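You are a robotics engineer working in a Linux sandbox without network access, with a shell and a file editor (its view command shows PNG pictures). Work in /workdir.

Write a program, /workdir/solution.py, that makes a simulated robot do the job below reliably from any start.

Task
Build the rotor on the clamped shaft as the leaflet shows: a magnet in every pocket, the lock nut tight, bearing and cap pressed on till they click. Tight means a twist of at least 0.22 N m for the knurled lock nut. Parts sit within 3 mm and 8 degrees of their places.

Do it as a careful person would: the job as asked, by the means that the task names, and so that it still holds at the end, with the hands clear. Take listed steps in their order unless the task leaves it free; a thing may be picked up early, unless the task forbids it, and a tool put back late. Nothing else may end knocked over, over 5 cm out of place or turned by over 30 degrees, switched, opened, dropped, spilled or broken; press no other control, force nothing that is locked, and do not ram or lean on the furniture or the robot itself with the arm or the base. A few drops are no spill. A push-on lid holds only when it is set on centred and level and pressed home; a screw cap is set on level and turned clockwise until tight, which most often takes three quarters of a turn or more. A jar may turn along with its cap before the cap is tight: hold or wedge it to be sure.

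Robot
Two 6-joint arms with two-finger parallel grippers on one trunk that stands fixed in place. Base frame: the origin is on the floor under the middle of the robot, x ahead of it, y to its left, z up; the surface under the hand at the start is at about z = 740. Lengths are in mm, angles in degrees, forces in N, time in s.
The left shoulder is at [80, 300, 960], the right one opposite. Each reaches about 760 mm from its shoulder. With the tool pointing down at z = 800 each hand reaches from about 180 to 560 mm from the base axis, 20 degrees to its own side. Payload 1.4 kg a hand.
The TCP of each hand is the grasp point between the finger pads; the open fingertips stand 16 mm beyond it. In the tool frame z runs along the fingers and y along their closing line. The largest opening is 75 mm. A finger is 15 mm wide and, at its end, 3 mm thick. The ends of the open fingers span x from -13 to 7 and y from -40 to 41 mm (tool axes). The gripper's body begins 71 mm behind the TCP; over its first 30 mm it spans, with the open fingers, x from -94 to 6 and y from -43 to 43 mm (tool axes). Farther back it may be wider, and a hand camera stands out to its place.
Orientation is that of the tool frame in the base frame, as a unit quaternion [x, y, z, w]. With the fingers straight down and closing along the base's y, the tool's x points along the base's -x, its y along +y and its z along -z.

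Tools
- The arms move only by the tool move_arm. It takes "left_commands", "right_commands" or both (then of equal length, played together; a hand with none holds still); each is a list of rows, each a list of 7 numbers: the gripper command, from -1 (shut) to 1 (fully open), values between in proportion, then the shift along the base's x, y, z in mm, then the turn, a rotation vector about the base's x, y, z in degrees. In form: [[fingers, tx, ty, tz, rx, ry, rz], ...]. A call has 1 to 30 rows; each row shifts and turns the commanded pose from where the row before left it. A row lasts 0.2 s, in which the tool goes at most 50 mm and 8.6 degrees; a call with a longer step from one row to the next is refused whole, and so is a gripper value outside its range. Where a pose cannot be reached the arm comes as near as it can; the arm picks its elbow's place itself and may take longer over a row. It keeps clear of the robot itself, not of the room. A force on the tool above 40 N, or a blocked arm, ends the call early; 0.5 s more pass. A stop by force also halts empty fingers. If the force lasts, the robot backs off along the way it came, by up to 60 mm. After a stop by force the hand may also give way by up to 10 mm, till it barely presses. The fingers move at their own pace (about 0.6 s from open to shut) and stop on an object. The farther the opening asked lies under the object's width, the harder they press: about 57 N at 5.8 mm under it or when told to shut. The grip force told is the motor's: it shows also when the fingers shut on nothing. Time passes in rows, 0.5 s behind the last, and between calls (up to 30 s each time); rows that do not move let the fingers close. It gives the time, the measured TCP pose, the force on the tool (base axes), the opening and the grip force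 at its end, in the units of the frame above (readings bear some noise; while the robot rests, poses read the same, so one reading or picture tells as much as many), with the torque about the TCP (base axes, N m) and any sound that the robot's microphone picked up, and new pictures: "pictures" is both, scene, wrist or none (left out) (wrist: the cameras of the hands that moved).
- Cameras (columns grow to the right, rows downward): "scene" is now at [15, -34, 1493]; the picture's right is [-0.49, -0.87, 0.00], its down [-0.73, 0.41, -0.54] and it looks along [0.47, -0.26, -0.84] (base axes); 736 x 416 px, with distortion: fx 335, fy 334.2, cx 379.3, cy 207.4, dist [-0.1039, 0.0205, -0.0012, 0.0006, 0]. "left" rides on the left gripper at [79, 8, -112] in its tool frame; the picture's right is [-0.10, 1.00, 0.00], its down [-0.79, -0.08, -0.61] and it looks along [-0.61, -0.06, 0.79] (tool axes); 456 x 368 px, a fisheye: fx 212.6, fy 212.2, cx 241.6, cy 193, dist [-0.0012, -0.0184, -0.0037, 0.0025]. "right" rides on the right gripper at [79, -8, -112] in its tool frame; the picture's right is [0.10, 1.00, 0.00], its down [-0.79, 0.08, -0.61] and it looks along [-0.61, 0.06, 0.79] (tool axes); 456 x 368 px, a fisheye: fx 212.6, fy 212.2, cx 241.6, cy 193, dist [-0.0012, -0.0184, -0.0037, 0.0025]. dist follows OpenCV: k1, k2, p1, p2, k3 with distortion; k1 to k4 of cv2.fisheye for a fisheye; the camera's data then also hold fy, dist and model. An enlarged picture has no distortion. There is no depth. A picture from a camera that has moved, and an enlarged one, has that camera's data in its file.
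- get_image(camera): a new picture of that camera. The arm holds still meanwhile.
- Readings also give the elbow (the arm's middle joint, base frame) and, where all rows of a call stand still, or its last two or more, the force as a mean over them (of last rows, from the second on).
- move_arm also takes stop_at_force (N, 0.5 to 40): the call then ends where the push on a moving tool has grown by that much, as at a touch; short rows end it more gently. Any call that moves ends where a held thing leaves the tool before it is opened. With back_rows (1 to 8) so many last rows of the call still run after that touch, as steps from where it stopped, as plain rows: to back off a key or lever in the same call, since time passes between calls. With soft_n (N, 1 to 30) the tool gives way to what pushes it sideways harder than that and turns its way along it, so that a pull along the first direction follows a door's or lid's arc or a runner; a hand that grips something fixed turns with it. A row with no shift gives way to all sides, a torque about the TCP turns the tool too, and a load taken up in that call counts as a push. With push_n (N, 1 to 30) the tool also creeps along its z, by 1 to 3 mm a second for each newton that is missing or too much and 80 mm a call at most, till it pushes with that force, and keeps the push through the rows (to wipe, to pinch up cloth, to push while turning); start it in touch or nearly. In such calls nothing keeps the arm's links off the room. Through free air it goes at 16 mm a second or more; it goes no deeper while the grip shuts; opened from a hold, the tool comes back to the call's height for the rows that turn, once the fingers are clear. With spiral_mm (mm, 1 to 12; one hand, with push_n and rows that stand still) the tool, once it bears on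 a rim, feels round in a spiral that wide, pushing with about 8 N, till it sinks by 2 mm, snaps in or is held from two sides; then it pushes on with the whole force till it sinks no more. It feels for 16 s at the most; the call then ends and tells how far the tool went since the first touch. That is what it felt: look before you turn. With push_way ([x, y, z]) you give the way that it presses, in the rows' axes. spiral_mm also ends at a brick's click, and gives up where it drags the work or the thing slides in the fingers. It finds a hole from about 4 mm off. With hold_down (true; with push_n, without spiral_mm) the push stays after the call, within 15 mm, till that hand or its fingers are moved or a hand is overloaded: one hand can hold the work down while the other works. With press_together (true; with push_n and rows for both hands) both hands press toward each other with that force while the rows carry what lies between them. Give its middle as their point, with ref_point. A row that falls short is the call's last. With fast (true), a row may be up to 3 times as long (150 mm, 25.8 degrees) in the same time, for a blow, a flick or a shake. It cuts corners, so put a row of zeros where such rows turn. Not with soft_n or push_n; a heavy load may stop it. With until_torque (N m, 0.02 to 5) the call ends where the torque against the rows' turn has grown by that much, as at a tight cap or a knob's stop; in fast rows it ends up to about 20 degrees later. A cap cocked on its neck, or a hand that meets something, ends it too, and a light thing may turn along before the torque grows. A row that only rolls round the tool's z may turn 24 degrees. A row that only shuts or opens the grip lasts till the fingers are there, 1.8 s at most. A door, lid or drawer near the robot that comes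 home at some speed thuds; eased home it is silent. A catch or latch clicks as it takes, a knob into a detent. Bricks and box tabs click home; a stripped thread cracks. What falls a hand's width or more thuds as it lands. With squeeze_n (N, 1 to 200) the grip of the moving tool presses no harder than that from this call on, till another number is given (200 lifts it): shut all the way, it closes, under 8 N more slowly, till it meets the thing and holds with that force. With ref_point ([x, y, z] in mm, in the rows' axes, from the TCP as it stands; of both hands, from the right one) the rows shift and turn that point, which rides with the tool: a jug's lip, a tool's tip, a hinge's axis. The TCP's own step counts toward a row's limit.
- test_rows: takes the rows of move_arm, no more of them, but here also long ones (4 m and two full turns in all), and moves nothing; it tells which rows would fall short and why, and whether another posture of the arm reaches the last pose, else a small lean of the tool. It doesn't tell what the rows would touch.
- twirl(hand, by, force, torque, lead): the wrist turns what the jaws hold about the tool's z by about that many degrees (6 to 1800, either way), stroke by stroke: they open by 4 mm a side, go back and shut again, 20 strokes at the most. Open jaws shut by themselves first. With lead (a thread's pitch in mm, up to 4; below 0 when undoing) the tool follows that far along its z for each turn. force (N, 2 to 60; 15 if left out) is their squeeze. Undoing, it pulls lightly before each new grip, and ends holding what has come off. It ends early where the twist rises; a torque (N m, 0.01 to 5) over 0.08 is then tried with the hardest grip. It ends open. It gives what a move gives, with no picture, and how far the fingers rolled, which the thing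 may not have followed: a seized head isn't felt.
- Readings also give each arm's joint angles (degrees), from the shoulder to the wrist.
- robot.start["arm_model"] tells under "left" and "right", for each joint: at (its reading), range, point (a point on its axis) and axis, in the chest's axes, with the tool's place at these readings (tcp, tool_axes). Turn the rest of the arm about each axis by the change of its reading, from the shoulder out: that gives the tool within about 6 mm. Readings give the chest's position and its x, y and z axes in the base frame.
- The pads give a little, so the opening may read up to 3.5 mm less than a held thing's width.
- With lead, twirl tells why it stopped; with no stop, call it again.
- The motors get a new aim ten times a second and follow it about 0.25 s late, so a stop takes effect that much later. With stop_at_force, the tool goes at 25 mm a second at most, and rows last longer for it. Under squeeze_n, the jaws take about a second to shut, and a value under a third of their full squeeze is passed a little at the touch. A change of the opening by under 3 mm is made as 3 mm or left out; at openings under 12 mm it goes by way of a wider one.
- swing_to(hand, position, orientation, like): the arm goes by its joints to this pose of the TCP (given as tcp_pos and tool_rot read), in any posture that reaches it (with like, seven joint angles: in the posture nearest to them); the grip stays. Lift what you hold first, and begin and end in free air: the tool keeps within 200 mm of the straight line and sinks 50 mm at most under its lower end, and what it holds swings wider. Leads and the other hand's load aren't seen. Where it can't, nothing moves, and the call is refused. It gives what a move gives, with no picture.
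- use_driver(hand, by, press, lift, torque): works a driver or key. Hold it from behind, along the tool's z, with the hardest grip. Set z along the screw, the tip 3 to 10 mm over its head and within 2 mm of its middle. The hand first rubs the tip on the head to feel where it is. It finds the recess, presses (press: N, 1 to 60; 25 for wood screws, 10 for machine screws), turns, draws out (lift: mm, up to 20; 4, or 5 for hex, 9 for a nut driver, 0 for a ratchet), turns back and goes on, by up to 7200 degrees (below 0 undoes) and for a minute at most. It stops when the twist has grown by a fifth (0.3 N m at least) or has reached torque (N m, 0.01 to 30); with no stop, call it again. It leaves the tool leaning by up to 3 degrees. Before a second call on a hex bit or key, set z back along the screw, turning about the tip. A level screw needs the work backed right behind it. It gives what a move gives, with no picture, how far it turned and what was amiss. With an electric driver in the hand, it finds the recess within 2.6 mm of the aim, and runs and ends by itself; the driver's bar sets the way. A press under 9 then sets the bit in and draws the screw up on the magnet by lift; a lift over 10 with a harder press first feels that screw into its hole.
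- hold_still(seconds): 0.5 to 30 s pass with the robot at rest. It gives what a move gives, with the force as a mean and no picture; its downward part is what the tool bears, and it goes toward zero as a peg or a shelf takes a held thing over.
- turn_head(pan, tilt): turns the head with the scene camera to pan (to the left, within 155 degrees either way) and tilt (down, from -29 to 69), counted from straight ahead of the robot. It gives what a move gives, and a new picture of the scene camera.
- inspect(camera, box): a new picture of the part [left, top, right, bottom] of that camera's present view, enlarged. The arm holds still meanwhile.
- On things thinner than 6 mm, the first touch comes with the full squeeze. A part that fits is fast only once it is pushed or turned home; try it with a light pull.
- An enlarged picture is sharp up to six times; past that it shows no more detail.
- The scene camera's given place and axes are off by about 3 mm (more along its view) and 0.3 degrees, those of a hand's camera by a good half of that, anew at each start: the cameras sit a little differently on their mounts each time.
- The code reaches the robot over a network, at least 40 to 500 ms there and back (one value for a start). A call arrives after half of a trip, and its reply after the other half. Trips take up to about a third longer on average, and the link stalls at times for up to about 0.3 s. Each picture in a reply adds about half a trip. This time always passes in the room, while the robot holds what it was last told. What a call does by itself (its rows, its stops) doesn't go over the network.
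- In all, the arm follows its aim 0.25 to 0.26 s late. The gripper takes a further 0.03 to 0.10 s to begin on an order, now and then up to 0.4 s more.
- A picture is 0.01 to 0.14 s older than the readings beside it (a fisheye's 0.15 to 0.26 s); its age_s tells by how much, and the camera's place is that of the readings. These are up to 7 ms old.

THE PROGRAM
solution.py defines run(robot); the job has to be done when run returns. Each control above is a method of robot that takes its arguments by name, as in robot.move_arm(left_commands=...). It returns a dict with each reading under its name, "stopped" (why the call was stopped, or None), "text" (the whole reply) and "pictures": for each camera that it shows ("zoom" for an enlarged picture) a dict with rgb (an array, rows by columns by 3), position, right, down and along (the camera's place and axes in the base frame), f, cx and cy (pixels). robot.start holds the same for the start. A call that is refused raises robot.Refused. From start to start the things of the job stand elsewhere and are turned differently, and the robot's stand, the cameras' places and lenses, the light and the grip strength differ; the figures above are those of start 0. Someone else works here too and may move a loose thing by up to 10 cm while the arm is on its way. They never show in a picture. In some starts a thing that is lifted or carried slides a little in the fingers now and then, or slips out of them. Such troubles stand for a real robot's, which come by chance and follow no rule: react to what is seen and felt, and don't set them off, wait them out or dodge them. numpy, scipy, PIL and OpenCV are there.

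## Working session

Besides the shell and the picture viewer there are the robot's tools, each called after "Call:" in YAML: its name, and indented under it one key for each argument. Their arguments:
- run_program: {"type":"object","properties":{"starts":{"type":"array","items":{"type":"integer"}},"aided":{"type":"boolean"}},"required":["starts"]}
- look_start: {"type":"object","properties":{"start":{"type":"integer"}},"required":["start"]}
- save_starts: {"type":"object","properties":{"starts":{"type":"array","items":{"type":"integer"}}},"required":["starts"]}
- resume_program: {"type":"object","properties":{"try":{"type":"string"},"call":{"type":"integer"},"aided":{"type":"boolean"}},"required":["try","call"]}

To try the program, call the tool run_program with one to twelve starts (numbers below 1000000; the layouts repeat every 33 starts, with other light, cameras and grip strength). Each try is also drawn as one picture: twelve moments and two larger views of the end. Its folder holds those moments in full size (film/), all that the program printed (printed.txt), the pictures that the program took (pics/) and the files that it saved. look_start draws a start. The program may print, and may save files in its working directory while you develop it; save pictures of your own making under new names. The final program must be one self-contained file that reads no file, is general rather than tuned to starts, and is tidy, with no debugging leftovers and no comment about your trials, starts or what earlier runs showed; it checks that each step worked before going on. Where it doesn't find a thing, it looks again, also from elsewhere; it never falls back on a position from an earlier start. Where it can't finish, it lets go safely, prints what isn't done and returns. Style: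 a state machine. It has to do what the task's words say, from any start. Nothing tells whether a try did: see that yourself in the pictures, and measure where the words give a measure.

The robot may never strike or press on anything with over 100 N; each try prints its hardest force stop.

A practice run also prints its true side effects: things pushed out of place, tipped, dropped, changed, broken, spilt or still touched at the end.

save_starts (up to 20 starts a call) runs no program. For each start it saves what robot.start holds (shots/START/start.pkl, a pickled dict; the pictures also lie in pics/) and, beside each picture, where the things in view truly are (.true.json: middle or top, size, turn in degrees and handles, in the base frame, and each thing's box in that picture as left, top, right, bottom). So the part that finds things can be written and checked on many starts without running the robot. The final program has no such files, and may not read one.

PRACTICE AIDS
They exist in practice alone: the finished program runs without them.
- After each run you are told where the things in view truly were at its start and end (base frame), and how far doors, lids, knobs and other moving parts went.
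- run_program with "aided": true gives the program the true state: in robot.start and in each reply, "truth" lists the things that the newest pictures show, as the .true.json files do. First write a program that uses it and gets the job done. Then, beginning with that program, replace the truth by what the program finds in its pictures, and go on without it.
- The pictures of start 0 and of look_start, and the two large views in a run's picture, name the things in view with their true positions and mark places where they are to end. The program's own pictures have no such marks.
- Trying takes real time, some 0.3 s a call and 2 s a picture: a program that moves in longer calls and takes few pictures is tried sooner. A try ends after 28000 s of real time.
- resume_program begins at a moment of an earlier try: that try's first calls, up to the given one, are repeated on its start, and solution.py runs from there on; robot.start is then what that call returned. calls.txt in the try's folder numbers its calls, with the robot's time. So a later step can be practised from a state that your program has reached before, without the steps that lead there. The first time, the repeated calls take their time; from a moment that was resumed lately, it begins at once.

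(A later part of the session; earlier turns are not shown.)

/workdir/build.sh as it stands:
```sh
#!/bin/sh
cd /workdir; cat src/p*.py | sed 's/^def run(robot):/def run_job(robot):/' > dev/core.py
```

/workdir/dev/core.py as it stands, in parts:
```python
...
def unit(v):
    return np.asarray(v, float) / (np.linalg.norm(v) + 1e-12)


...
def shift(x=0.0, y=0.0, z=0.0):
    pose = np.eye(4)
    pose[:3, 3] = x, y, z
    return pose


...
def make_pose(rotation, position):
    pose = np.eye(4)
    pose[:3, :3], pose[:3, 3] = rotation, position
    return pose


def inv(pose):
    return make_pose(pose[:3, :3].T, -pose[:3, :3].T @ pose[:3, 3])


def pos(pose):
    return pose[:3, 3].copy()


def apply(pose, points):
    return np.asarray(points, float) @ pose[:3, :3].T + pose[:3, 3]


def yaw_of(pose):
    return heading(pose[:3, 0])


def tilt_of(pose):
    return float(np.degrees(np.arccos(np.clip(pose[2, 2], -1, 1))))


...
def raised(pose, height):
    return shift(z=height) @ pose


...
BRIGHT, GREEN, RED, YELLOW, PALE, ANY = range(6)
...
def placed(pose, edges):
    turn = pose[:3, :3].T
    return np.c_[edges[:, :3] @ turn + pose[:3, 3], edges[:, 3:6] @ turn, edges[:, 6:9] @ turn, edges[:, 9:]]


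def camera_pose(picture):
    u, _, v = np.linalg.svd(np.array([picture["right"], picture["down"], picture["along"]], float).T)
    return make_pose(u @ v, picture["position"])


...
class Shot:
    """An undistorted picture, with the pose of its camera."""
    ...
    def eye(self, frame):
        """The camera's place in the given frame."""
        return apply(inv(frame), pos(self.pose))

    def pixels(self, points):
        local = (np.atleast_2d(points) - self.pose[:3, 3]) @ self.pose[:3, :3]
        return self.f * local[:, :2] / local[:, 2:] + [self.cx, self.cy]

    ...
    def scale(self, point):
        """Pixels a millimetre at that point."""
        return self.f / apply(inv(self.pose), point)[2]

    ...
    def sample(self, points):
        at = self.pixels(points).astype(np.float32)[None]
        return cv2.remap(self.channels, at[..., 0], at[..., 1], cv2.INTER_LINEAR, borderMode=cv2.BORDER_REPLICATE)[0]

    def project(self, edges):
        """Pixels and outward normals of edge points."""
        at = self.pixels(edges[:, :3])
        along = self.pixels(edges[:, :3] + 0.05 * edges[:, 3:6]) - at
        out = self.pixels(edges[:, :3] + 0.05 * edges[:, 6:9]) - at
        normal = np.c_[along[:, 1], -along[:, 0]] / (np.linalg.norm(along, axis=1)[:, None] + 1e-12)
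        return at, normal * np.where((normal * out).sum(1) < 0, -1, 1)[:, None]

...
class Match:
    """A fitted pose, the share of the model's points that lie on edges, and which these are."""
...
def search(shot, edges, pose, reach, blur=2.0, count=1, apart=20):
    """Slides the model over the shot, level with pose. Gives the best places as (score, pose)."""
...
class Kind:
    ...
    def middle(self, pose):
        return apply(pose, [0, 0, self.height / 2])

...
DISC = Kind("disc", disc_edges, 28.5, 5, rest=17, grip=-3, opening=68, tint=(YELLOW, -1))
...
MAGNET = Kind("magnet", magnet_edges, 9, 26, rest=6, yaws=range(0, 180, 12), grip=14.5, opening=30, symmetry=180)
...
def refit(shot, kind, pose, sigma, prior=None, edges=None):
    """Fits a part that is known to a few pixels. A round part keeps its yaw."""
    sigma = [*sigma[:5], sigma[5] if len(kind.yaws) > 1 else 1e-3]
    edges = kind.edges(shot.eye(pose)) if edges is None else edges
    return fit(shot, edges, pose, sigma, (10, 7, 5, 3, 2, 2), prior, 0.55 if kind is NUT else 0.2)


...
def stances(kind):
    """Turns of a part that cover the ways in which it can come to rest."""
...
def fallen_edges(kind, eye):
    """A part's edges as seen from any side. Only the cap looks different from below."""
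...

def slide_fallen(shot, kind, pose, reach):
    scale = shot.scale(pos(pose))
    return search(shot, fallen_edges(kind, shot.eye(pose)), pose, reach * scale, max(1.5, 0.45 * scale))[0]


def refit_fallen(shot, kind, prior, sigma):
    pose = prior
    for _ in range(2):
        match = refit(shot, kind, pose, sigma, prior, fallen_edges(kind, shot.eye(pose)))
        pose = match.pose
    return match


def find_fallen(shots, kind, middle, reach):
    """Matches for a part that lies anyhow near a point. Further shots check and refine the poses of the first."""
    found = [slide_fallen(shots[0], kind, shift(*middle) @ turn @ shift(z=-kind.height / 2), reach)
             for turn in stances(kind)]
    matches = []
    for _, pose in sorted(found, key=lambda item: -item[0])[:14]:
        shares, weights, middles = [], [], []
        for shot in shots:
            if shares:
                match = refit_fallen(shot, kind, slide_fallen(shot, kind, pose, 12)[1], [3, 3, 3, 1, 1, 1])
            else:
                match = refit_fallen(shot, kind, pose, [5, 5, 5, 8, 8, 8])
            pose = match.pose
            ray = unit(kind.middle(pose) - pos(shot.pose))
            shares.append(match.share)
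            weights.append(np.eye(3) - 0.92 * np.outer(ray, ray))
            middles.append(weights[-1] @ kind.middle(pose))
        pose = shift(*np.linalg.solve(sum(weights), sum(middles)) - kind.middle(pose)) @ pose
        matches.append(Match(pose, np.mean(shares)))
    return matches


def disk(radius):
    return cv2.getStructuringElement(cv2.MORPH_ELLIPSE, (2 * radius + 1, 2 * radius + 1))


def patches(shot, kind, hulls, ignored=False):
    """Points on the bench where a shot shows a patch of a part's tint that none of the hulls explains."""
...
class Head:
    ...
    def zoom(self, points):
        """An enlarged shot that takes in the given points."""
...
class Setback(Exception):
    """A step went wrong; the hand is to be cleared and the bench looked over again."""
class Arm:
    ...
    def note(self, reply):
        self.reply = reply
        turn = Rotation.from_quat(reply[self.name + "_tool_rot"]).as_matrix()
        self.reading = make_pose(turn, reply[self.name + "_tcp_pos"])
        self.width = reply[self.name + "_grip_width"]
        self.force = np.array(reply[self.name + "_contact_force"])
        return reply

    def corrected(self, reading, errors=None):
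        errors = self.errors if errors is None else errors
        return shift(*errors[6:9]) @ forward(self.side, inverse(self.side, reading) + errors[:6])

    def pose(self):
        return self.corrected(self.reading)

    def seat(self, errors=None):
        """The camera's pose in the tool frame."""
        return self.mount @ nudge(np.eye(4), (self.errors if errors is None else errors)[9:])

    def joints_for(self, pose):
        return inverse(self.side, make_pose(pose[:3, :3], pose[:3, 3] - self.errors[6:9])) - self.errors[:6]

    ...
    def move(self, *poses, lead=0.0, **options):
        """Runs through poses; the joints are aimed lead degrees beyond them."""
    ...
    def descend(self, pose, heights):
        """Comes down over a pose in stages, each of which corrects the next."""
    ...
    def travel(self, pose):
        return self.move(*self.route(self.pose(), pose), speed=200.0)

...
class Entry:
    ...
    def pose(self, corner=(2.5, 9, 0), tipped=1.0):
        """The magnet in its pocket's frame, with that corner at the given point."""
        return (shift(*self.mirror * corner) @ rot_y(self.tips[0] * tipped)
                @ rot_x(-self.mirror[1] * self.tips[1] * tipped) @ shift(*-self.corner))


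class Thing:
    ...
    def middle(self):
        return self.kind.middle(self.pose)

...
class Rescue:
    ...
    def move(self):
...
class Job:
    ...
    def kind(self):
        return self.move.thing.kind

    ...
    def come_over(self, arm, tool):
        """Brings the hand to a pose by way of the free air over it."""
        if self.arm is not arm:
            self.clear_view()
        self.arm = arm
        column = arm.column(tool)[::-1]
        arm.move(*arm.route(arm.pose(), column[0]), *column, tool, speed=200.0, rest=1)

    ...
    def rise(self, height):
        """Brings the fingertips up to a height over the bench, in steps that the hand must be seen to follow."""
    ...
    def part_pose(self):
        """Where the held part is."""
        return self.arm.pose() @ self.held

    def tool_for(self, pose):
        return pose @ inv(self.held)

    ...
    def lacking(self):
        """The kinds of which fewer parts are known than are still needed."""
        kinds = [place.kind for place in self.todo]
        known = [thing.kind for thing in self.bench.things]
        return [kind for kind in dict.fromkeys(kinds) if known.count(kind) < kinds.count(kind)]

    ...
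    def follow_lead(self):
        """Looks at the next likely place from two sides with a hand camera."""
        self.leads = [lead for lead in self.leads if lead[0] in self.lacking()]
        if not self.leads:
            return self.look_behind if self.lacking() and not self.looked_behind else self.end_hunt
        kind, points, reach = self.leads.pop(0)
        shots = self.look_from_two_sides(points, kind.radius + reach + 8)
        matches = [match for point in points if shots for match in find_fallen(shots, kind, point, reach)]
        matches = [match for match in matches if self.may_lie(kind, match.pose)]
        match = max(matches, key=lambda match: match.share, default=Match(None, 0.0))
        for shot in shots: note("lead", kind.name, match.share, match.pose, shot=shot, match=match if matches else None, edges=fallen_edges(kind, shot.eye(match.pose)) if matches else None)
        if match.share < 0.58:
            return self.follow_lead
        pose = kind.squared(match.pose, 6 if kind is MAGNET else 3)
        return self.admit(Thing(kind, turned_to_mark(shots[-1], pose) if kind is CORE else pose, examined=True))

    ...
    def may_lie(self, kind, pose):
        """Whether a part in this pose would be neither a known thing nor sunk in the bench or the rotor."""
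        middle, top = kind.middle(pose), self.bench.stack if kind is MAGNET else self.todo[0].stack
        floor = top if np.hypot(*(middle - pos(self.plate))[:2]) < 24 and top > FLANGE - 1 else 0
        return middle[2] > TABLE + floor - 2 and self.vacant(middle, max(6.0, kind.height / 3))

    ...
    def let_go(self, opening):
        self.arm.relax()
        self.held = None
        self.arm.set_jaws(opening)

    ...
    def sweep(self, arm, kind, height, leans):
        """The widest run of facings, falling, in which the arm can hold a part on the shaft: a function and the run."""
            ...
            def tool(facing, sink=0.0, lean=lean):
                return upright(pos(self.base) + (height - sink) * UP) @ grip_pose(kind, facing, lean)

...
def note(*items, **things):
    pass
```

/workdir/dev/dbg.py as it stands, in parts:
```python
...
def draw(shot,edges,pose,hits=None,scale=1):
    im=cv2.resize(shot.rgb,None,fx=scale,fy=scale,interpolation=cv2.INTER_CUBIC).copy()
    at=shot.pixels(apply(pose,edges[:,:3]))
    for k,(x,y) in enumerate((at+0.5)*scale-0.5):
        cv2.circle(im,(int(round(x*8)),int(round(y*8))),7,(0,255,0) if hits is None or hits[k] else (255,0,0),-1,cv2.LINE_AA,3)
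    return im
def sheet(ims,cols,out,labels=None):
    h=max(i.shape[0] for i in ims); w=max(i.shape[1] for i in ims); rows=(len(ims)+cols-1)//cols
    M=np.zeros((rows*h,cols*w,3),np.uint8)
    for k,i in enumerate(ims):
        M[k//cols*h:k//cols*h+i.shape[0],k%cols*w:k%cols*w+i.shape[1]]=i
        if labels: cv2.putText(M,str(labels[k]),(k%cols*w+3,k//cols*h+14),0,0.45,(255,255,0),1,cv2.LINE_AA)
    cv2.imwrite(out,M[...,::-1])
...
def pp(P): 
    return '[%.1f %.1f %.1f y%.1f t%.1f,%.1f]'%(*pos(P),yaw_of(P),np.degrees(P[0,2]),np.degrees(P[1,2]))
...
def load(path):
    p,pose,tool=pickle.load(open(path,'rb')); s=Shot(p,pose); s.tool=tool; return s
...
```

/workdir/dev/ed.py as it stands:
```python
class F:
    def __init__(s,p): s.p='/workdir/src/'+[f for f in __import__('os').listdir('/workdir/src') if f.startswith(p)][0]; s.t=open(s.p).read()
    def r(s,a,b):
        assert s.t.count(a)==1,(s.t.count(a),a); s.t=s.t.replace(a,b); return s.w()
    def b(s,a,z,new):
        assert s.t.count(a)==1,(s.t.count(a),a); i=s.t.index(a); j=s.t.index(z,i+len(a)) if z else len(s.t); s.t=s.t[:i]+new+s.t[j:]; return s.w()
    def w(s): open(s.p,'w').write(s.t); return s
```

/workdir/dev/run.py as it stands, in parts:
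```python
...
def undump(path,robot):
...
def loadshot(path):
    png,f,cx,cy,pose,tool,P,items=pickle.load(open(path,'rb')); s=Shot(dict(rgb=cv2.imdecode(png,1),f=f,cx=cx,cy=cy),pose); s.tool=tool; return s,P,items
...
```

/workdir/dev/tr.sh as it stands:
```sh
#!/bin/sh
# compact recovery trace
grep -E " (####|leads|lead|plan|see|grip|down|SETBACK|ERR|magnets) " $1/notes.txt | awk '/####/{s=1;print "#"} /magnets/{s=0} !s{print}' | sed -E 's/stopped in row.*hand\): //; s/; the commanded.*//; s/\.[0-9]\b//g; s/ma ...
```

```bash
cd /workdir/dev && python3 - <<'E'
from ed import *
F('p5').r('''        self.sag = self.sag + 0.7 * np.tanh((self.joints_for(goal) - self.joints_for(pose)) / (0.015 * height))
        self.move(goal, speed=speed)''','''        lead = 0.7 * np.tanh((self.joints_for(goal) - self.joints_for(pose)) / (0.015 * height))
        self.move(goal, lead=lead, speed=speed)''')
f=F('p7')
f.r('''        arm = self.arm
        arm.descend(self.tool_for(pocket @ entry.pose(LANDING)), (12, 7, 3))''','''        arm, landing = self.arm, self.tool_for(pocket @ entry.pose(LANDING))
        arm.move(raised(landing, 28), speed=80.0)
        arm.descend(landing, (12, 7, 3))''')
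f.r('''self.sweep(self.arm, NUT, self.move.place.stack + 2.5, NUT_LEANS)''','''self.sweep(self.arm, NUT, self.move.place.stack, NUT_LEANS)''')
f.r('''self.sweep(arm, NUT, self.move.place.stack + 2.5, NUT_LEANS)''','''self.sweep(arm, NUT, self.move.place.stack, NUT_LEANS)''')
f.r('''[tool(facing, -2) for facing in back]''','''[tool(facing, -5) for facing in back]''')
f.r('''        arm, facing, self.resume = self.arm, yaw_of(self.arm.pose()) + 180, None
        self.lost_at = pos(self.plate)
''','''        arm, facing, self.resume = self.arm, yaw_of(self.arm.pose()) + 180, self.check_seat
''')
f.r('''        arm.travel(raised(tool, 30))
        arm.descend(tool, (20, 8, 0))''','''        self.come_over(arm, raised(tool, HOVER))
        arm.descend(tool, (22, 8, 0))''')
f.r('''        note("low", inv(self.base) @ self.part_pose())
''','''        note("low", inv(self.base) @ self.part_pose())
        self.resume = self.check_seat
''')
f.r('''            self.lost_at = pos(seat)
            raise Setback("the %s does not lie''','''            self.resume, self.lost_at = None, pos(seat)
            raise Setback("the %s does not lie''')
f.r('''        self.let_go(self.kind.opening)
        return self.check_seat

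    def finish''','''        self.resume = self.check_seat
        self.let_go(self.kind.opening)
        return self.check_seat

    def finish''')
f.r('''        note("twists", np.array(twists))
        self.let_go(NUT.opening)
        return self.check_seat if np.mean(twists[-2:]) > TIGHT else self.run_down''','''        note("twists", np.array(twists))
        self.let_go(NUT.opening)
        if np.mean(twists[-2:]) <= TIGHT:
            return self.run_down
        self.resume = self.check_seat
        return self.check_seat''')
f.r('''        self.rise(max(self.arm.pose()[2, 3] - TABLE + 14, 122))''','''        self.rise(np.clip(self.arm.pose()[2, 3] - TABLE + 14, 122, TIP + 40))''')
E
cd ..; cat src/p2*.py
```

```text
# -------------------------------------------------------------------- vision
# A model is an array of edge points, one a row: position, tangent, outward
# direction, the colour channel that shows the edge, and the sign of that
# channel's change going outward (0 for either).

BRIGHT, GREEN, RED, YELLOW, PALE, ANY = range(6)
CHANNEL_MIX = np.float32([[0, 0, 0, 1], [-1.75, 2.5, -0.75, 0], [1.5, -1.5, 0, 0], [0.6, 0.6, -1.2, 0],
                          [-1.4, 2, -0.6, 1]]).T


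def line(a, b, out, channel, sign, count=8, trim=0.1):
    a, b = np.array(a, float), np.array(b, float)
    points = a + np.linspace(trim, 1 - trim, count)[:, None] * (b - a)
    return np.c_[points, np.tile(np.r_[unit(b - a), out, channel, sign], (count, 1))]


def ring(radius, z, channel, sign, count=36, arc=(0.0, 360.0)):
    angle = np.radians(arc[0] + (np.arange(count) + 0.5) / count * (arc[1] - arc[0]))
    c, s, o = np.cos(angle), np.sin(angle), np.zeros(count)
    return np.c_[radius * c, radius * s, o + z, -s, c, o, c, s, o, o + channel, o + sign]


def rectangle(half_x, half_y, z, channel, sign, spacing=3.0):
    sides = []
    for k, (a, b) in enumerate([(half_x, half_y), (half_y, half_x)] * 2):
        edge = line([a, -b, z], [a, b, z], [1, 0, 0], channel, sign, max(2, round(2 * b / spacing)), min(0.3, 1 / b))
        sides.append(placed(rot_z(90 * k), edge))
    return np.vstack(sides)


def flanks(radius, low, high, eye, channel=ANY, sign=0, count=8):
    """The two lines that bound an upright cylinder as seen from eye."""
    half = np.degrees(np.arccos(min(radius / (np.hypot(eye[0], eye[1]) + 1e-9), 1.0)))
    edge = line([radius, 0, low], [radius, 0, high], [1, 0, 0], channel, sign, count, 0.0)
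    return np.vstack([placed(rot_z(heading(eye) + way * half), edge) for way in (1, -1)])


def placed(pose, edges):
    turn = pose[:3, :3].T
    return np.c_[edges[:, :3] @ turn + pose[:3, 3], edges[:, 3:6] @ turn, edges[:, 6:9] @ turn, edges[:, 9:]]


def camera_pose(picture):
    u, _, v = np.linalg.svd(np.array([picture["right"], picture["down"], picture["along"]], float).T)
    return make_pose(u @ v, picture["position"])


def lens_pixels(picture, points):
    """Where points, given in the camera's frame, show in a picture of any of the lens models."""
    points = np.atleast_2d(points)
    x, y = points[:, 0] / np.maximum(points[:, 2], 1e-3), points[:, 1] / np.maximum(points[:, 2], 1e-3)
    r = np.hypot(x, y) + 1e-12
    if picture.get("model") == "fisheye":
        angle = np.arctan(r)
        scale = angle * (1 + sum(k * angle ** (2 * i + 2) for i, k in enumerate(picture["dist"]))) / r
    elif "dist" in picture:
        scale = 1 + picture["dist"][0] * r ** 2 + picture["dist"][1] * r ** 4
    else:
        scale = 1.0
    return np.c_[picture["f"] * x * scale + picture["cx"], picture["f"] * y * scale + picture["cy"]]


class Shot:
    """An undistorted picture, with the pose of its camera."""

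    def __init__(self, picture, pose):
        self.rgb, self.f, self.cx, self.cy = picture["rgb"], picture["f"], picture["cx"], picture["cy"]
        self.pose = pose
        self.height, self.width = self.rgb.shape[:2]
        smooth = cv2.GaussianBlur(self.rgb.astype(np.float32), (0, 0), 0.7)
        self.levels = np.dstack([smooth + 12, smooth.mean(2) + 25])
        self.channels = np.log(self.levels) @ CHANNEL_MIX
        self._slopes = {}

    def eye(self, frame):
        """The camera's place in the given frame."""
        return apply(inv(frame), pos(self.pose))

    def pixels(self, points):
        local = (np.atleast_2d(points) - self.pose[:3, 3]) @ self.pose[:3, :3]
        return self.f * local[:, :2] / local[:, 2:] + [self.cx, self.cy]

    def ray(self, pixel):
        return unit(self.pose[:3, :3] @ [(pixel[0] - self.cx) / self.f, (pixel[1] - self.cy) / self.f, 1.0])

    def on_level(self, pixel, z):
        ray = self.ray(pixel)
        return pos(self.pose) + ray * (z - self.pose[2, 3]) / ray[2]

    def scale(self, point):
        """Pixels a millimetre at that point."""
        return self.f / apply(inv(self.pose), point)[2]

    def inside(self, pixels, margin=2):
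        return ((pixels > margin) & (pixels < [self.width - 1 - margin, self.height - 1 - margin])).all(1)

    def sample(self, points):
        at = self.pixels(points).astype(np.float32)[None]
        return cv2.remap(self.channels, at[..., 0], at[..., 1], cv2.INTER_LINEAR, borderMode=cv2.BORDER_REPLICATE)[0]

    def project(self, edges):
        """Pixels and outward normals of edge points."""
        at = self.pixels(edges[:, :3])
        along = self.pixels(edges[:, :3] + 0.05 * edges[:, 3:6]) - at
        out = self.pixels(edges[:, :3] + 0.05 * edges[:, 6:9]) - at
        normal = np.c_[along[:, 1], -along[:, 0]] / (np.linalg.norm(along, axis=1)[:, None] + 1e-12)
        return at, normal * np.where((normal * out).sum(1) < 0, -1, 1)[:, None]

    def slopes(self, blur):
        if blur not in self._slopes:
            soft = cv2.GaussianBlur(self.channels, (0, 0), blur)
            dx, dy = cv2.Sobel(soft, -1, 1, 0) * blur / 8, cv2.Sobel(soft, -1, 0, 1) * blur / 8
            size = np.hypot(dx, dy) + 0.05
            self._slopes[blur] = (dx / size).transpose(2, 0, 1).copy(), (dy / size).transpose(2, 0, 1).copy()
        return self._slopes[blur]

    def votes(self, edges, reach, blur):
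        """How well the edges match at each shift within reach (pixels): scores, x shifts, y shifts."""
        dx, dy = self.slopes(blur)
        stride = max(1, int(blur / 1.2))
        offsets = [np.arange(-int(r / stride), int(r / stride) + 1) * stride for r in np.broadcast_to(reach, 2)]
        score = np.zeros((len(offsets[1]), len(offsets[0])), np.float32)
        at, normals = self.project(edges)
        for (x, y), (nx, ny), (channel, sign) in zip(np.round(at).astype(int), normals.tolist(),
                                                     edges[:, 9:].astype(int).tolist()):
            i0, i1 = np.searchsorted(offsets[0], [-x, self.width - x])
            j0, j1 = np.searchsorted(offsets[1], [-y, self.height - y])
            if i1 > i0 and j1 > j0:
                part = (BRIGHT if channel == ANY else channel,
                        slice(y + offsets[1][j0], y + offsets[1][j1 - 1] + 1, stride),
                        slice(x + offsets[0][i0], x + offsets[0][i1 - 1] + 1, stride))
                match = dx[part] * nx + dy[part] * ny
                score[j0:j1, i0:i1] += match * sign if sign else np.abs(match) - 0.2
        return score / len(edges), offsets[0], offsets[1]

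    def probe(self, edges, reach, floor=0.02):
        """The picture's edge nearest to each model point along its normal: pixels, normals, weights."""
        at, normal = self.project(edges)
        offsets = np.arange(-reach - 1, reach + 1.01, 0.5)
        across = np.c_[-normal[:, 1], normal[:, 0]]
        profile = 0
        for aside in (-1.2, 0.0, 1.2):
            xy = (at[:, None] + offsets[None, :, None] * normal[:, None] + aside * across[:, None]).astype(np.float32)
            profile = profile + cv2.remap(self.levels, xy[..., 0], xy[..., 1], cv2.INTER_LINEAR,
                                          borderMode=cv2.BORDER_REPLICATE) / 3
        slopes = (profile[:, 4:] - profile[:, :-4]) / (2 * profile.mean(1, keepdims=True)) @ CHANNEL_MIX
        offsets = offsets[2:-2]
        rows, channel, sign = np.arange(len(at)), edges[:, 9].astype(int), edges[:, 10:]
        slope = slopes[rows, :, np.minimum(channel, PALE)]
        slope = np.where(sign == 0, np.abs(slope), slope * sign)
        slope = np.where((channel == PALE)[:, None], slopes[..., :2].max(2), slope)
        slope = np.where((channel == ANY)[:, None], np.linalg.norm(slopes[..., :2], axis=2), slope)
        middle = slope[:, 1:-1]
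        peaks = (middle >= slope[:, :-2]) & (middle > slope[:, 2:]) & (middle > floor)
        merit = peaks * middle * np.exp(-0.5 * (offsets[1:-1] / (0.7 * reach)) ** 2)
        best = merit.argmax(1) + 1
        a, b, c = slope[rows, best - 1], slope[rows, best], slope[rows, best + 1]
        offset = offsets[best] + 0.5 * np.clip(0.5 * (a - c) / np.minimum(a - 2 * b + c, -1e-9), -1, 1)
        weight = peaks.any(1) * self.inside(at) * np.minimum(b / (3 * floor), 1)
        return at + offset[:, None] * normal, normal, weight


class Match:
    """A fitted pose, the share of the model's points that lie on edges, and which these are."""

    def __init__(self, pose, share, hits=None):
        self.pose, self.share, self.hits = pose, share, hits


def fit(shot, edges, pose, sigma, reaches=(6, 4, 3, 2, 2), prior=None, slack=0.15):
    """Fits a model's pose to a shot.

    sigma is how far the pose may be from prior, along and about its own axes; slack is how rough the edges are.
    """
    near = max(1.3, slack * shot.scale(pos(pose)))
    prior = pose if prior is None else prior
    stiffness = np.diag(1 / np.asarray(sigma, float) ** 2)
    state = step_between(np.eye(4), inv(prior) @ pose)

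    def pose_at(x):
        return prior @ nudge(np.eye(4), x)

    for reach in reaches:
        found, normal, trust = shot.probe(placed(pose_at(state), edges), max(reach, math.ceil(near)))

        def misses(x):
            return ((shot.pixels(apply(pose_at(x), edges[:, :3])) - found) * normal).sum(1)

        miss = misses(state)
        jacobian = np.stack([(misses(state + 1e-3 * e) - miss) / 1e-3 for e in np.eye(6)], 1)
        change = np.zeros(6)
        for _ in range(6):
            weight = trust / (1 + ((miss + jacobian @ change) / max(0.55 * near, 0.3 * reach)) ** 2) ** 2
            normal_matrix = (jacobian * weight[:, None]).T @ jacobian + stiffness
            change = -np.linalg.solve(normal_matrix, jacobian.T @ (weight * miss) + stiffness @ state)
        state = state + change
        hits = (trust > 0) & (np.abs(miss + jacobian @ change) < near)
    return Match(pose_at(state), hits.mean(), hits)


def search(shot, edges, pose, reach, blur=2.0, count=1, apart=20):
    """Slides the model over the shot, level with pose. Gives the best places as (score, pose)."""
    score, xs, ys = shot.votes(placed(pose, edges), reach, blur)
    middle = apply(pose, edges[:, :3].mean(0))
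    found = []
    for _ in range(count):
        j, i = np.unravel_index(score.argmax(), score.shape)
        moved = shot.on_level(shot.pixels(middle)[0] + [xs[i], ys[j]], middle[2])
        found.append((float(score[j, i]), shift(*(moved - middle)) @ pose))
        score[np.hypot(xs[None] - xs[i], ys[:, None] - ys[j]) < apart] = -1.0
    return found
```

```bash
cd /workdir && ./build.sh && sed -n '/^def magnet_outline/,/^def [a-z_]*edges/p' src/p3*.py | head -30; cat > dev/t_fill.py <<'E'
import sys,glob; sys.path.insert(0,'/workdir/dev')
from run import *
G=np.array([[x,y,z] for x in (-1.2,1.2) for y in (-6.5,-2.2,2.2,6.5) for z in (2.5,7.5,13,18.5,23.5)])
def fill(shot,pose):
    e=placed(pose,fallen_edges(MAGNET,shot.eye(pose))); at,n=shot.project(e)
    o=(at+n*2.0*shot.scale(pos(pose))).astype(np.float32)[None]
    out=cv2.remap(shot.channels,o[...,0],o[...,1],cv2.INTER_LINEAR,borderMode=cv2.BORDER_REPLICATE)[0]
    i=shot.sample(apply(pose,G))
    return i,out
for f in sorted(glob.glob('/workdir/runs/05[123]_start*/sh/*lead.pk')):
    s,P,it=loadshot(f)
    if it[1]!='magnet' or P is None: continue
    i,o=fill(s,P)
    print(f.split('/')[-3][2:].replace('_start','_'),f[-12:-8],it[2],'in',np.percentile(i[:,PALE],[20,50,80]).round(1),'out',np.percentile(o[:,PALE],[20,50,80]).round(1),'med',np.median(s.channels[...,PALE]).round(1)) if float(it[2])>0.5 else 0
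E
python3 dev/t_fill.py
```

```text
def magnet_outline(eye, channel, grazing=0.0):
    """The silhouette of a magnet, whose ends are chamfered."""
    edges = box_outline([2.5, 9, 13], eye, channel, 2.0, grazing)
    out, sight = np.sign(edges[:, 6:9]), eye - edges[:, :3]
    steep = np.abs(sight[:, 2:]) > np.abs((sight * out)[:, :2].sum(1, keepdims=True))
    edges[:, :3] -= 0.7 * np.abs(out[:, 2:]) * out * np.where(steep, UP, 1 - UP)
    return edges


def magnet_edges(eye, held=False):
3_1 0116 1.00 in [4.2 4.3 4.3] out [4.9 5.  5.1] med 5.1
3_1 0123 0.89 in [4.  4.  4.1] out [4.9 5.  5.1] med 5.1
3_1 0260 0.56 in [3.8 4.  4.1] out [4.4 4.9 5. ] med 5.0
3_1 0266 0.97 in [4.3 4.4 4.5] out [4.7 4.9 5. ] med 5.1
3_1 0281 0.55 in [4.7 4.9 5.3] out [4.7 5.2 5.3] med 5.2
3_1 0294 0.52 in [3.9 4.  4.2] out [3.9 4.4 5.4] med 5.1
3_6 0112 0.88 in [3.9 4.  4. ] out [4.3 4.5 4.8] med 5.0
3_6 0118 1.00 in [4.3 4.3 4.4] out [4.7 4.9 5. ] med 5.0
3_6 0227 0.80 in [3.9 3.9 4. ] out [4.6 4.7 4.8] med 5.0
3_6 0233 0.52 in [4.  4.2 4.6] out [4.5 5.  5.1] med 4.9
3_6 0239 0.52 in [3.9 4.1 4.7] out [4.3 4.9 5. ] med 5.0
3_6 0245 0.52 in [4.4 4.6 5. ] out [4.9 4.9 5.2] med 5.0
3_6 0261 0.53 in [4.  4.1 4.2] out [4.  4.7 5.4] med 5.1
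3_6 0267 0.63 in [4.4 4.5 4.6] out [4.5 4.8 5. ] med 4.8
3_6 0390 1.00 in [4.2 4.3 4.3] out [4.7 5.  5.1] med 5.1
3_6 0411 0.53 in [3.9 4.  4.2] out [4.1 4.9 5. ] med 4.9
3_6 0551 0.76 in [4.  4.  4.1] out [4.3 4.9 5.1] med 5.0
3_6 0557 0.53 in [4.  4.2 4.5] out [4.2 4.9 5. ] med 4.9
3_6 0563 0.54 in [4.2 4.3 4.4] out [4.4 5.2 5.2] med 5.0
3_6 0651 0.64 in [3.9 4.  4. ] out [4.5 5.  5.1] med 5.0
3_6 0663 0.53 in [4.2 4.4 4.5] out [4.5 5.2 5.2] med 5.1
3_6 0669 0.53 in [4.2 4.3 4.4] out [4.5 5.2 5.2] med 5.0
```

```bash
cd /workdir && cat > dev/t_fill2.py <<'E'
import sys,glob; sys.path.insert(0,'/workdir/dev')
from run import *
ims=[]
for f in ['053_start1/sh/0260','053_start6/sh/0233','053_start6/sh/0411','053_start6/sh/0651']:
    s,P,it=loadshot('/workdir/runs/%s_lead.pk'%f); k=MAGNET; mid=k.middle(P); t=time.time()
    R=Rotation.random(1500,random_state=0).as_matrix()
    found=[slide_fallen(s,k,shift(*mid)@make_pose(r,np.zeros(3))@shift(z=-13),16) for r in R]
    found.sort(key=lambda x:-x[0]); ms=[refit_fallen(s,k,p,[5,5,5,8,8,8]) for _,p in found[:40]]
    m=max(ms,key=lambda m:m.share); m0=max(find_fallen([s],k,mid,16),key=lambda m:m.share)
    print(f,it[2],'%.2f'%m0.share,'%.2f'%m.share,pp(m.pose),ms.index(m),'%.2f'%found[0][0],'%.0fs'%(time.time()-t))
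    ims.append(cv2.resize(draw(s,fallen_edges(k,s.eye(m.pose)),m.pose,m.hits),(280,280)))
cv2.imwrite('/tmp/a.png',np.hstack(ims)[...,::-1])
E
python3 dev/t_fill2.py
```

```text
bash:  5480 Killed                     python3 dev/t_fill2.py
```

View /tmp/a.png

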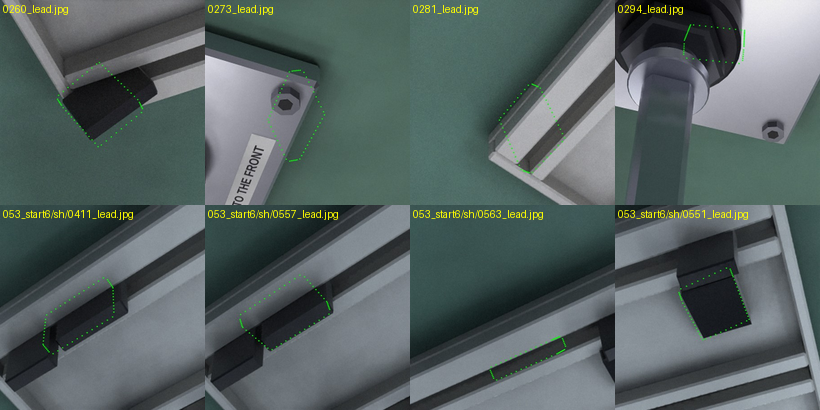

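```bash
cd /workdir/dev && python3 - <<'E'
from ed import *
F('p3').r('''reach * scale, max(1.5, 0.45 * scale))[0]''','''reach * scale, max(1.5, round(0.9 * scale) / 2))[0]''')
E
cd ..; grep -n "search(\|votes(\|slopes(" src/*.py | cut -c1-170; ./build.sh; /usr/bin/time -f %MkB python3 dev/t_fill2.py
```

```text
src/p2_vision.py:109:    def slopes(self, blur):
src/p2_vision.py:117:    def votes(self, edges, reach, blur):
src/p2_vision.py:119:        dx, dy = self.slopes(blur)
src/p2_vision.py:201:def search(shot, edges, pose, reach, blur=2.0, count=1, apart=20):
src/p2_vision.py:203:    score, xs, ys = shot.votes(placed(pose, edges), reach, blur)
src/p3_parts.py:160:        found += search(shot, kind.edges(shot.eye(pose)), pose, np.multiply(reach, scale), blur, count,
src/p3_parts.py:250:    return search(shot, fallen_edges(kind, shot.eye(pose)), pose, reach * scale, max(1.5, round(0.9 * scale) / 2))[0]
src/p7_job.py:391:        _, shifted = search(shot, edges, guess, 7 * shot.scale(pos(guess)), 2.5)[0]
src/p7_job.py:456:        _, pose = search(shot, edges, self.plate, 6 * shot.scale(pos(self.plate)), 1.5)[0]
src/p7_job.py:466:        _, pose = search(shot, edges, seat, reach * shot.scale(pos(seat)), 2.0)[0]
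src/p7_job.py:568:        _, pose = search(shot, edges, guess, 7 * shot.scale(pos(guess)), 2.0)[0]bash: /usr/bin/time: No such file or directory
```

View /tmp/a.png

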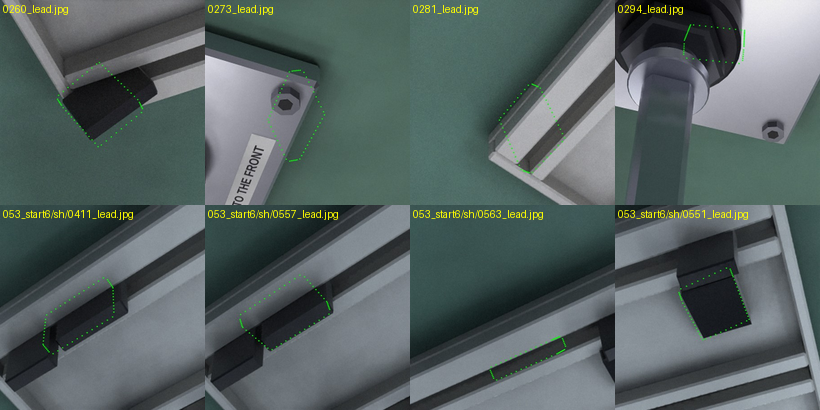

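```bash
cd /workdir; rm /tmp/a.png; python3 dev/t_fill2.py
```

```text
053_start1/sh/0260 0.56 0.88 0.79 [519.9 38.8 759.4 y-65.8 t41.6,-12.2] 20 0.67 14s
053_start6/sh/0233 0.52 0.80 0.84 [381.1 127.6 759.4 y17.1 t26.2,-42.2] 2 0.63 12s
053_start6/sh/0411 0.53 0.86 0.82 [398.4 107.6 734.9 y-161.5 t-16.1,-21.6] 8 0.62 14s
053_start6/sh/0651 0.64 0.84 0.84 [387.7 217.6 735.5 y16.8 t-48.5,-18.3] 3 0.63 12s
```

View /tmp/a.png

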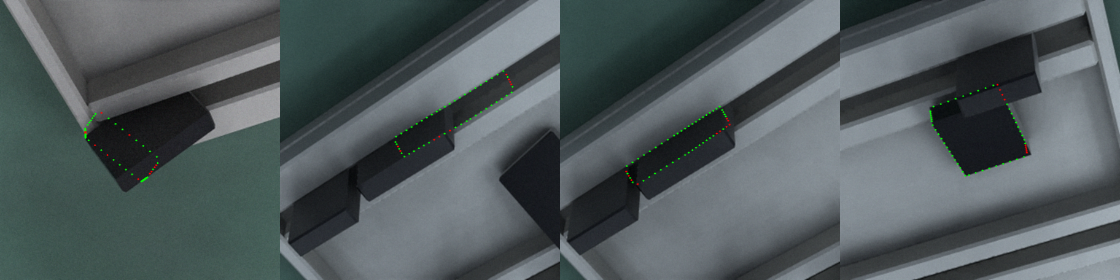

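```bash
cd /workdir; cat dev/t_fall.py; cat dev/scatter.py; ls runs/05[12]_start*/sh | grep pk | sed 's/.*_//' | sort | uniq -c; ls runs/053_start1/pics | wc -l; ls runs/053_start1/pics | sed -n 30,36p; cat runs/053_start1/pics/$(ls runs/053_start1/pics | grep json | sed -n 30p) | tr -d ' \n' | cut -c1-400
```

```text
import sys,glob,time; sys.path.insert(0,'/workdir/dev')
from run import *
ims=[];lab=[];rng=np.random.default_rng(0)
for d in sorted(glob.glob('runs/051_start[169]')):
    TT=pickle.load(open(d+'/truth.pk','rb'))[0]
    for k,t in enumerate(TT):
        H=[loadshot(f)[0] for f in glob.glob(d+'/sh/*_H%d.pk'%k)]; V=[loadshot(f)[0] for f in sorted(glob.glob(d+'/sh/*_V%d_*.pk'%k))]
        if not V or t['tilt']<3: continue
        kind=MAGNET if 'block' in t['name'] else DISC; c=np.array(t['centre'],float); g=np.r_[c[:2]+rng.normal(0,3,2),750]
        t0=time.time(); h=find_fallen(H,kind,g,10); t1=time.time(); m=find_fallen(V,kind,g,14)
        tl=lambda P:min(tilt_of(P),180-tilt_of(P))
        print(d[-1],k,'z%d tilt%d'%(c[2],min(t['tilt'],180-t['tilt'])),'| head %.2f %.0f'%(h.share,tl(h.pose)),'| hand',np.round(m.shares,2),'%.0f nz%.2f'%(tl(m.pose),abs(m.pose[2,0])),(kind.middle(m.pose)-c).round(0),'%.1fs'%(time.time()-t1))
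        s=V[-1]; ims.append(cv2.resize(draw(s,fallen_edges(kind,s.eye(m.pose)),m.pose)[60:-60,60:-60],(200,200),interpolation=cv2.INTER_AREA)); lab.append(d[-1]+' %d'%k)
sheet(ims,7,'/tmp/m.png',lab)
from run import *
def scatter(job,note,things,rng,where=None):
    """harness only: picks things and lets them fall"""
    b=job.bench
    for t in things:
        try:
            P=job.planner(t.kind); c=P.resting(t.pose,b.stack,t); a,l,f=np.unravel_index(c.argmin(),c.shape)
            if not np.isfinite(c.min()): continue
            job.move=Move(0,job.arms[a],grip_pose(t.kind,FACINGS[f],LEANS[l]),t,None,False)
            job.approach(); job.pick(); arm=job.arm
            if where:
                T=where(job,arm,t)
                if T is not None: job.come_over(arm,T)
            arm.jaws=min(arm.width+8,75); arm.move(nudge(arm.pose(),np.r_[rng.normal(0,8,2),15,0,0,0]),speed=60.,rest=2); job.withdraw(); job.held=None
        except Exception as e:
            note('ERR',traceback.format_exc()[-100:].replace('\n',' '))
            job.arm.relax(); job.arm.set_jaws(min(75,job.arm.width+8)); job.withdraw(); job.held=None
def truth_all(job,robot):
    T={}
    for x in (230,380,530,680):
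        for y in (-650,-500,-350,-200,-50,100,250,400):
            job.head.close_up([x,y,745],90)
            for t in robot.log[-1][2].get('truth',[]): T[t['name'],tuple(np.round(t['centre']))]=t
    return list(T.values())
     23 0.pk
     23 1.pk
      3 H0.pk
      1 H10.pk
      1 H11.pk
      2 H12.pk
      1 H13.pk
      2 H14.pk
      1 H15.pk
      2 H2.pk
      1 H3.pk
      2 H4.pk
      1 H5.pk
      2 H6.pk
      1 H7.pk
      3 H8.pk
      6 overview.pk
     95 see.pk
220
015_zoom.png
016_zoom.json
016_zoom.png
018_zoom.json
018_zoom.png
020_zoom.json
020_zoom.png
{"position":[225.6,-11.9,1054.7],"right":[0.369,0.9263,-0.0768],"down":[0.7527,-0.2493,0.6095],"along":[0.5453,-0.2827,-0.7891],"f":985.0,"cx":325.1,"cy":301.7,"age_s":0.229}
```

```bash
cd /workdir; cp dev/core.py dev/core_old.py; cd dev; python3 - <<'E'
from ed import *
f=F('p3')
f.b('def slide_fallen(','def disk(','''def slide_fallen(shot, kind, pose, reach):
    blur = max(1.5, round(0.9 * shot.scale(pos(pose))) / 2)
    return search(shot, fallen_edges(kind, shot.eye(pose)), pose, reach * shot.scale(pos(pose)), blur)[0]


def stands_out(shot, kind, pose):
    """For each point of a magnet's outline, whether it is darker well inside it than well outside it."""
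    edges = placed(pose, fallen_edges(kind, shot.eye(pose)))
    if kind is not MAGNET:
        return np.ones(len(edges), bool)
    at, normal = shot.project(edges)
    inner, outer = (shot.sample_at(at + way * shot.scale(pos(pose)) * normal)[:, PALE] for way in (-1.3, 1.8))
    return outer - inner > 0.15


def refit_fallen(shot, kind, prior, sigma):
    pose = prior
    for _ in range(2):
        edges = fallen_edges(kind, shot.eye(pose))
        match = refit(shot, kind, pose, sigma, prior, edges)
        pose = match.pose
    return Match(pose, min(match.share, 0.1 + stands_out(shot, kind, pose).mean()))


def reconciled(shots, kind, poses):
    """The last of the poses, moved to where the lines of sight to all of them meet; and by how much they miss."""
    middles = [kind.middle(pose) for pose in poses]
    rays = [unit(middle - pos(shot.pose)) for shot, middle in zip(shots, middles)]
    weights = [np.eye(3) - 0.97 * np.outer(ray, ray) for ray in rays]
    point = np.linalg.solve(sum(weights), sum(weight @ middle for weight, middle in zip(weights, middles)))
    miss = max(np.linalg.norm(np.cross(ray, point - middle)) for ray, middle in zip(rays, middles))
    return shift(*point - middles[-1]) @ poses[-1], miss


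def find_fallen(shots, kind, middle, reach):
    """Matches for a part that lies anyhow near a point and is seen from several sides."""
    found, matches = [], []
    for turn in stances(kind):
        start = shift(*middle) @ turn @ shift(z=-kind.height / 2)
        scores, poses = zip(*(slide_fallen(shot, kind, start, reach) for shot in shots))
        pose, miss = reconciled(shots, kind, poses)
        contrast = [stands_out(shot, kind, seen).mean() for shot, seen in zip(shots, poses)]
        found.append((np.mean(scores) + 0.5 * np.mean(contrast) - 0.04 * max(0.0, miss - 2), pose))
    for _, pose in sorted(found, key=lambda item: -item[0])[:12]:
        for sigma in ([3, 3, 3, 6, 6, 6], [2, 2, 2, 1.5, 1.5, 1.5]):
            fits = []
            for shot in shots:
                fits.append(refit_fallen(shot, kind, slide_fallen(shot, kind, pose, 5)[1], sigma))
                pose = fits[-1].pose
            pose, miss = reconciled(shots, kind, [match.pose for match in fits])
        share = np.prod([match.share for match in fits]) ** (1 / len(fits))
        matches.append(Match(pose, share - 0.03 * max(0.0, miss - 3)))
    return matches


''')
F('p2').r('''    def sample(self, points):
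        at = self.pixels(points).astype(np.float32)[None]
''','''    def sample(self, points):
        return self.sample_at(self.pixels(points))

    def sample_at(self, pixels):
        at = pixels.astype(np.float32)[None]
''')
F('p7').r('''note("lead", kind.name, match.share, match.pose, shot=shot,''','''note("lead%d" % shots.index(shot), kind.name, match.share, match.pose, shot=shot,''')
E
cd ..; sed -i 's/(####|leads|lead|plan/(####|leads|lead1|plan/; s/ | awk .\$2=="lead"{if(++n%2==0)next} {print}.//' dev/tr.sh; ./build.sh; cat > dev/t_fall.py <<'E'
import sys,glob,time,json; sys.path.insert(0,'/workdir/dev')
from run import *
from PIL import Image
def cases():
    rng=np.random.default_rng(0)
    for d in sorted(glob.glob('runs/051_start[169]')):
        for k,t in enumerate(pickle.load(open(d+'/truth.pk','rb'))[0]):
            V=[loadshot(f)[0] for f in sorted(glob.glob(d+'/sh/*_V%d_*.pk'%k))]
            if V and t['tilt']>=3:
                c=np.array(t['centre'],float); yield d[-1]+'.%d'%k,V,MAGNET if 'block' in t['name'] else DISC,np.r_[c[:2]+rng.normal(0,3,2),748],'T z%d t%d'%(c[2],min(t['tilt'],180-t['tilt'])),None
    for d in ('runs/053_start1','runs/053_start6'):
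        st=sorted(int(f[:-4]) for f in os.listdir(d+'/st'))
        for f in sorted(glob.glob(d+'/sh/*lead.pk')):
            s,P,it=loadshot(f); n=int(f[-12:-8])
            if P is None or it[1]!='magnet' or float(it[2])<0.5: continue
            job,_=undump(d+'/st/%d.pkl'%max(k for k in st if k<n),None); L=[l for l in job.leads if l[0] in job.lacking()]
            J=[g for g in sorted(glob.glob(d+'/pics/*zoom.json')) if int(g.split('/')[-1][:3])<=n][-2]; pic=json.load(open(J)); pic['rgb']=np.array(Image.open(J[:-4]+'png').convert('RGB'))
            arm=min(job.arms,key=lambda a:np.abs(a.corrected(camera_pose(json.load(open([g for g in sorted(glob.glob(d+'/pics/*zoom.json')) if int(g.split('/')[-1][:3])<=n][-1])))@inv(a.mount))@a.seat()-s.pose).sum())
            yield d[-1]+'/%d'%n,[Shot(pic,arm.corrected(camera_pose(pic)@inv(arm.mount))@arm.seat()),s],MAGNET,L[0][1][0],'old '+it[2],job
if __name__=='__main__':
    ims=[];lab=[]; tl=lambda P:min(tilt_of(P),180-tilt_of(P))
    for name,V,kind,g,info,job in cases():
        t1=time.time(); ms=[m for m in find_fallen(V,kind,g,16) if job is None or job.may_lie(kind,m.pose)]
        if not ms: print(name,info,'none'); continue
        m=max(ms,key=lambda m:m.share)
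        print(name,info,'| %.2f z%d t%.0f'%(m.share,kind.middle(m.pose)[2],tl(m.pose)),end=' ;  ')
        if m.share<0.8:
            for s in V: ims.append(cv2.resize(draw(s,fallen_edges(kind,s.eye(m.pose)),m.pose),(170,170),interpolation=cv2.INTER_AREA)); lab.append(name+' %.2f'%m.share)
    print('%.1fs'%(time.time()-t1)); sheet(ims,8,'/tmp/m.png',lab)
E
python3 dev/t_fall.py
```

```text
1.3 T z753 t66 | 0.69 z751 t67 ;  1.5 T z742 t90 | 0.90 z742 t88 ;  1.7 T z754 t62 | 0.87 z751 t61 ;  1.8 T z761 t8 | 0.93 z762 t7 ;  1.11 T z759 t63 | 0.77 z759 t63 ;  1.13 T z742 t90 | 0.95 z739 t88 ;  1.15 T z749 t90 | 1.00 z750 t90 ;  6.0 T z755 t16 | 0.87 z756 t13 ;  6.2 T z748 t90 | 0.58 z752 t89 ;  6.4 T z742 t90 | 0.88 z742 t88 ;  6.6 T z748 t90 | 0.78 z745 t89 ;  6.8 T z761 t9 | 0.86 z764 t7 ;  6.12 T z753 t90 | 0.56 z748 t89 ;  6.14 T z742 t90 | 0.80 z742 t89 ;  9.2 T z742 t90 | 1.00 z744 t89 ;  9.4 T z748 t90 | 0.74 z758 t81 ;  9.6 T z748 t90 | 0.72 z749 t90 ;  9.10 T z748 t90 | 0.73 z751 t88 ;  9.12 T z742 t90 | 0.98 z744 t89 ;  9.14 T z756 t81 | 0.77 z758 t81 ;  1/116 old 1.00 | 0.00 z743 t56 ;  1/123 old 0.89 | 0.00 z751 t88 ;  1/260 old 0.56 | 0.27 z764 t87 ;  1/266 old 0.97 | 0.00 z741 t29 ;  1/281 old 0.55 | 0.32 z765 t89 ;  1/294 old 0.52 | 0.18 z785 t88 ;  6/112 old 0.88 | 0.00 z746 t32 ;  6/118 old 1.00 | 0.00 z745 t88 ;  6/227 old 0.80 | 0.97 z750 t70 ;  6/233 old 0.52 | 0.50 z746 t29 ;  6/239 old 0.52 | 0.84 z746 t31 ;  6/245 old 0.52 | 0.00 z758 t32 ;  6/261 old 0.53 | 0.00 z777 t60 ;  6/267 old 0.63 none
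6/390 old 1.00 none
6/411 old 0.53 | 0.53 z752 t89 ;  6/551 old 0.76 | 0.00 z746 t60 ;  6/557 old 0.53 | 0.56 z745 t26 ;  6/563 old 0.54 | 0.00 z751 t88 ;  6/651 old 0.64 | 0.00 z738 t34 ;  6/663 old 0.53 | 0.00 z751 t64 ;  6/669 old 0.53 none
5.0s
```

```bash
cd /workdir; python3 - <<'E'
import re
t=open('dev/t_fall.py').read()
a=t.index("            J=[g for"); b=t.index("            yield d[-1]+'/%d'")
t=t[:a]+'''            Z=sorted(glob.glob(d+'/pics/*zoom.json')); PZ=[json.load(open(g)) for g in Z]
            e,k,arm=min(((np.abs(a.corrected(camera_pose(p)@inv(a.mount))@a.seat()-s.pose).sum()+abs(p['f']-s.f),k,a) for k,p in enumerate(PZ) for a in job.arms),key=lambda x:x[0])
            pic=PZ[k-1]; pic['rgb']=np.array(Image.open(Z[k-1][:-4]+'png').convert('RGB'))
'''+t[b:]
t=t.replace("for d in sorted(glob.glob('runs/051_start[169]')):","for d in sorted(glob.glob('runs/051_start[169]')) if len(sys.argv)<2 else ():")
open('dev/t_fall.py','w').write(t)
E
python3 dev/t_fall.py x
```

```text
1/116 old 1.00 | 1.00 z739 t89 ;  1/123 old 0.89 | 0.77 z742 t83 ;  1/260 old 0.56 | 0.78 z755 t65 ;  1/266 old 0.97 | 0.97 z747 t90 ;  1/281 old 0.55 | 0.57 z760 t89 ;  1/294 old 0.52 | 0.36 z794 t29 ;  6/112 old 0.88 | 0.88 z754 t63 ;  6/118 old 1.00 | 1.00 z741 t90 ;  6/227 old 0.80 | 0.78 z753 t69 ;  6/233 old 0.52 | 0.51 z758 t90 ;  6/239 old 0.52 | 0.40 z765 t89 ;  6/245 old 0.52 | 0.48 z748 t90 ;  6/261 old 0.53 | 0.41 z785 t27 ;  6/267 old 0.63 | 0.47 z785 t3 ;  6/390 old 1.00 | 1.00 z749 t89 ;  6/411 old 0.53 | 0.61 z755 t89 ;  6/551 old 0.76 | 0.70 z753 t66 ;  6/557 old 0.53 | 0.61 z755 t87 ;  6/563 old 0.54 | 0.47 z749 t89 ;  6/651 old 0.64 | 0.73 z754 t61 ;  6/663 old 0.53 | 0.46 z746 t90 ;  6/669 old 0.53 | 0.44 z749 t89 ;  5.9s
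```

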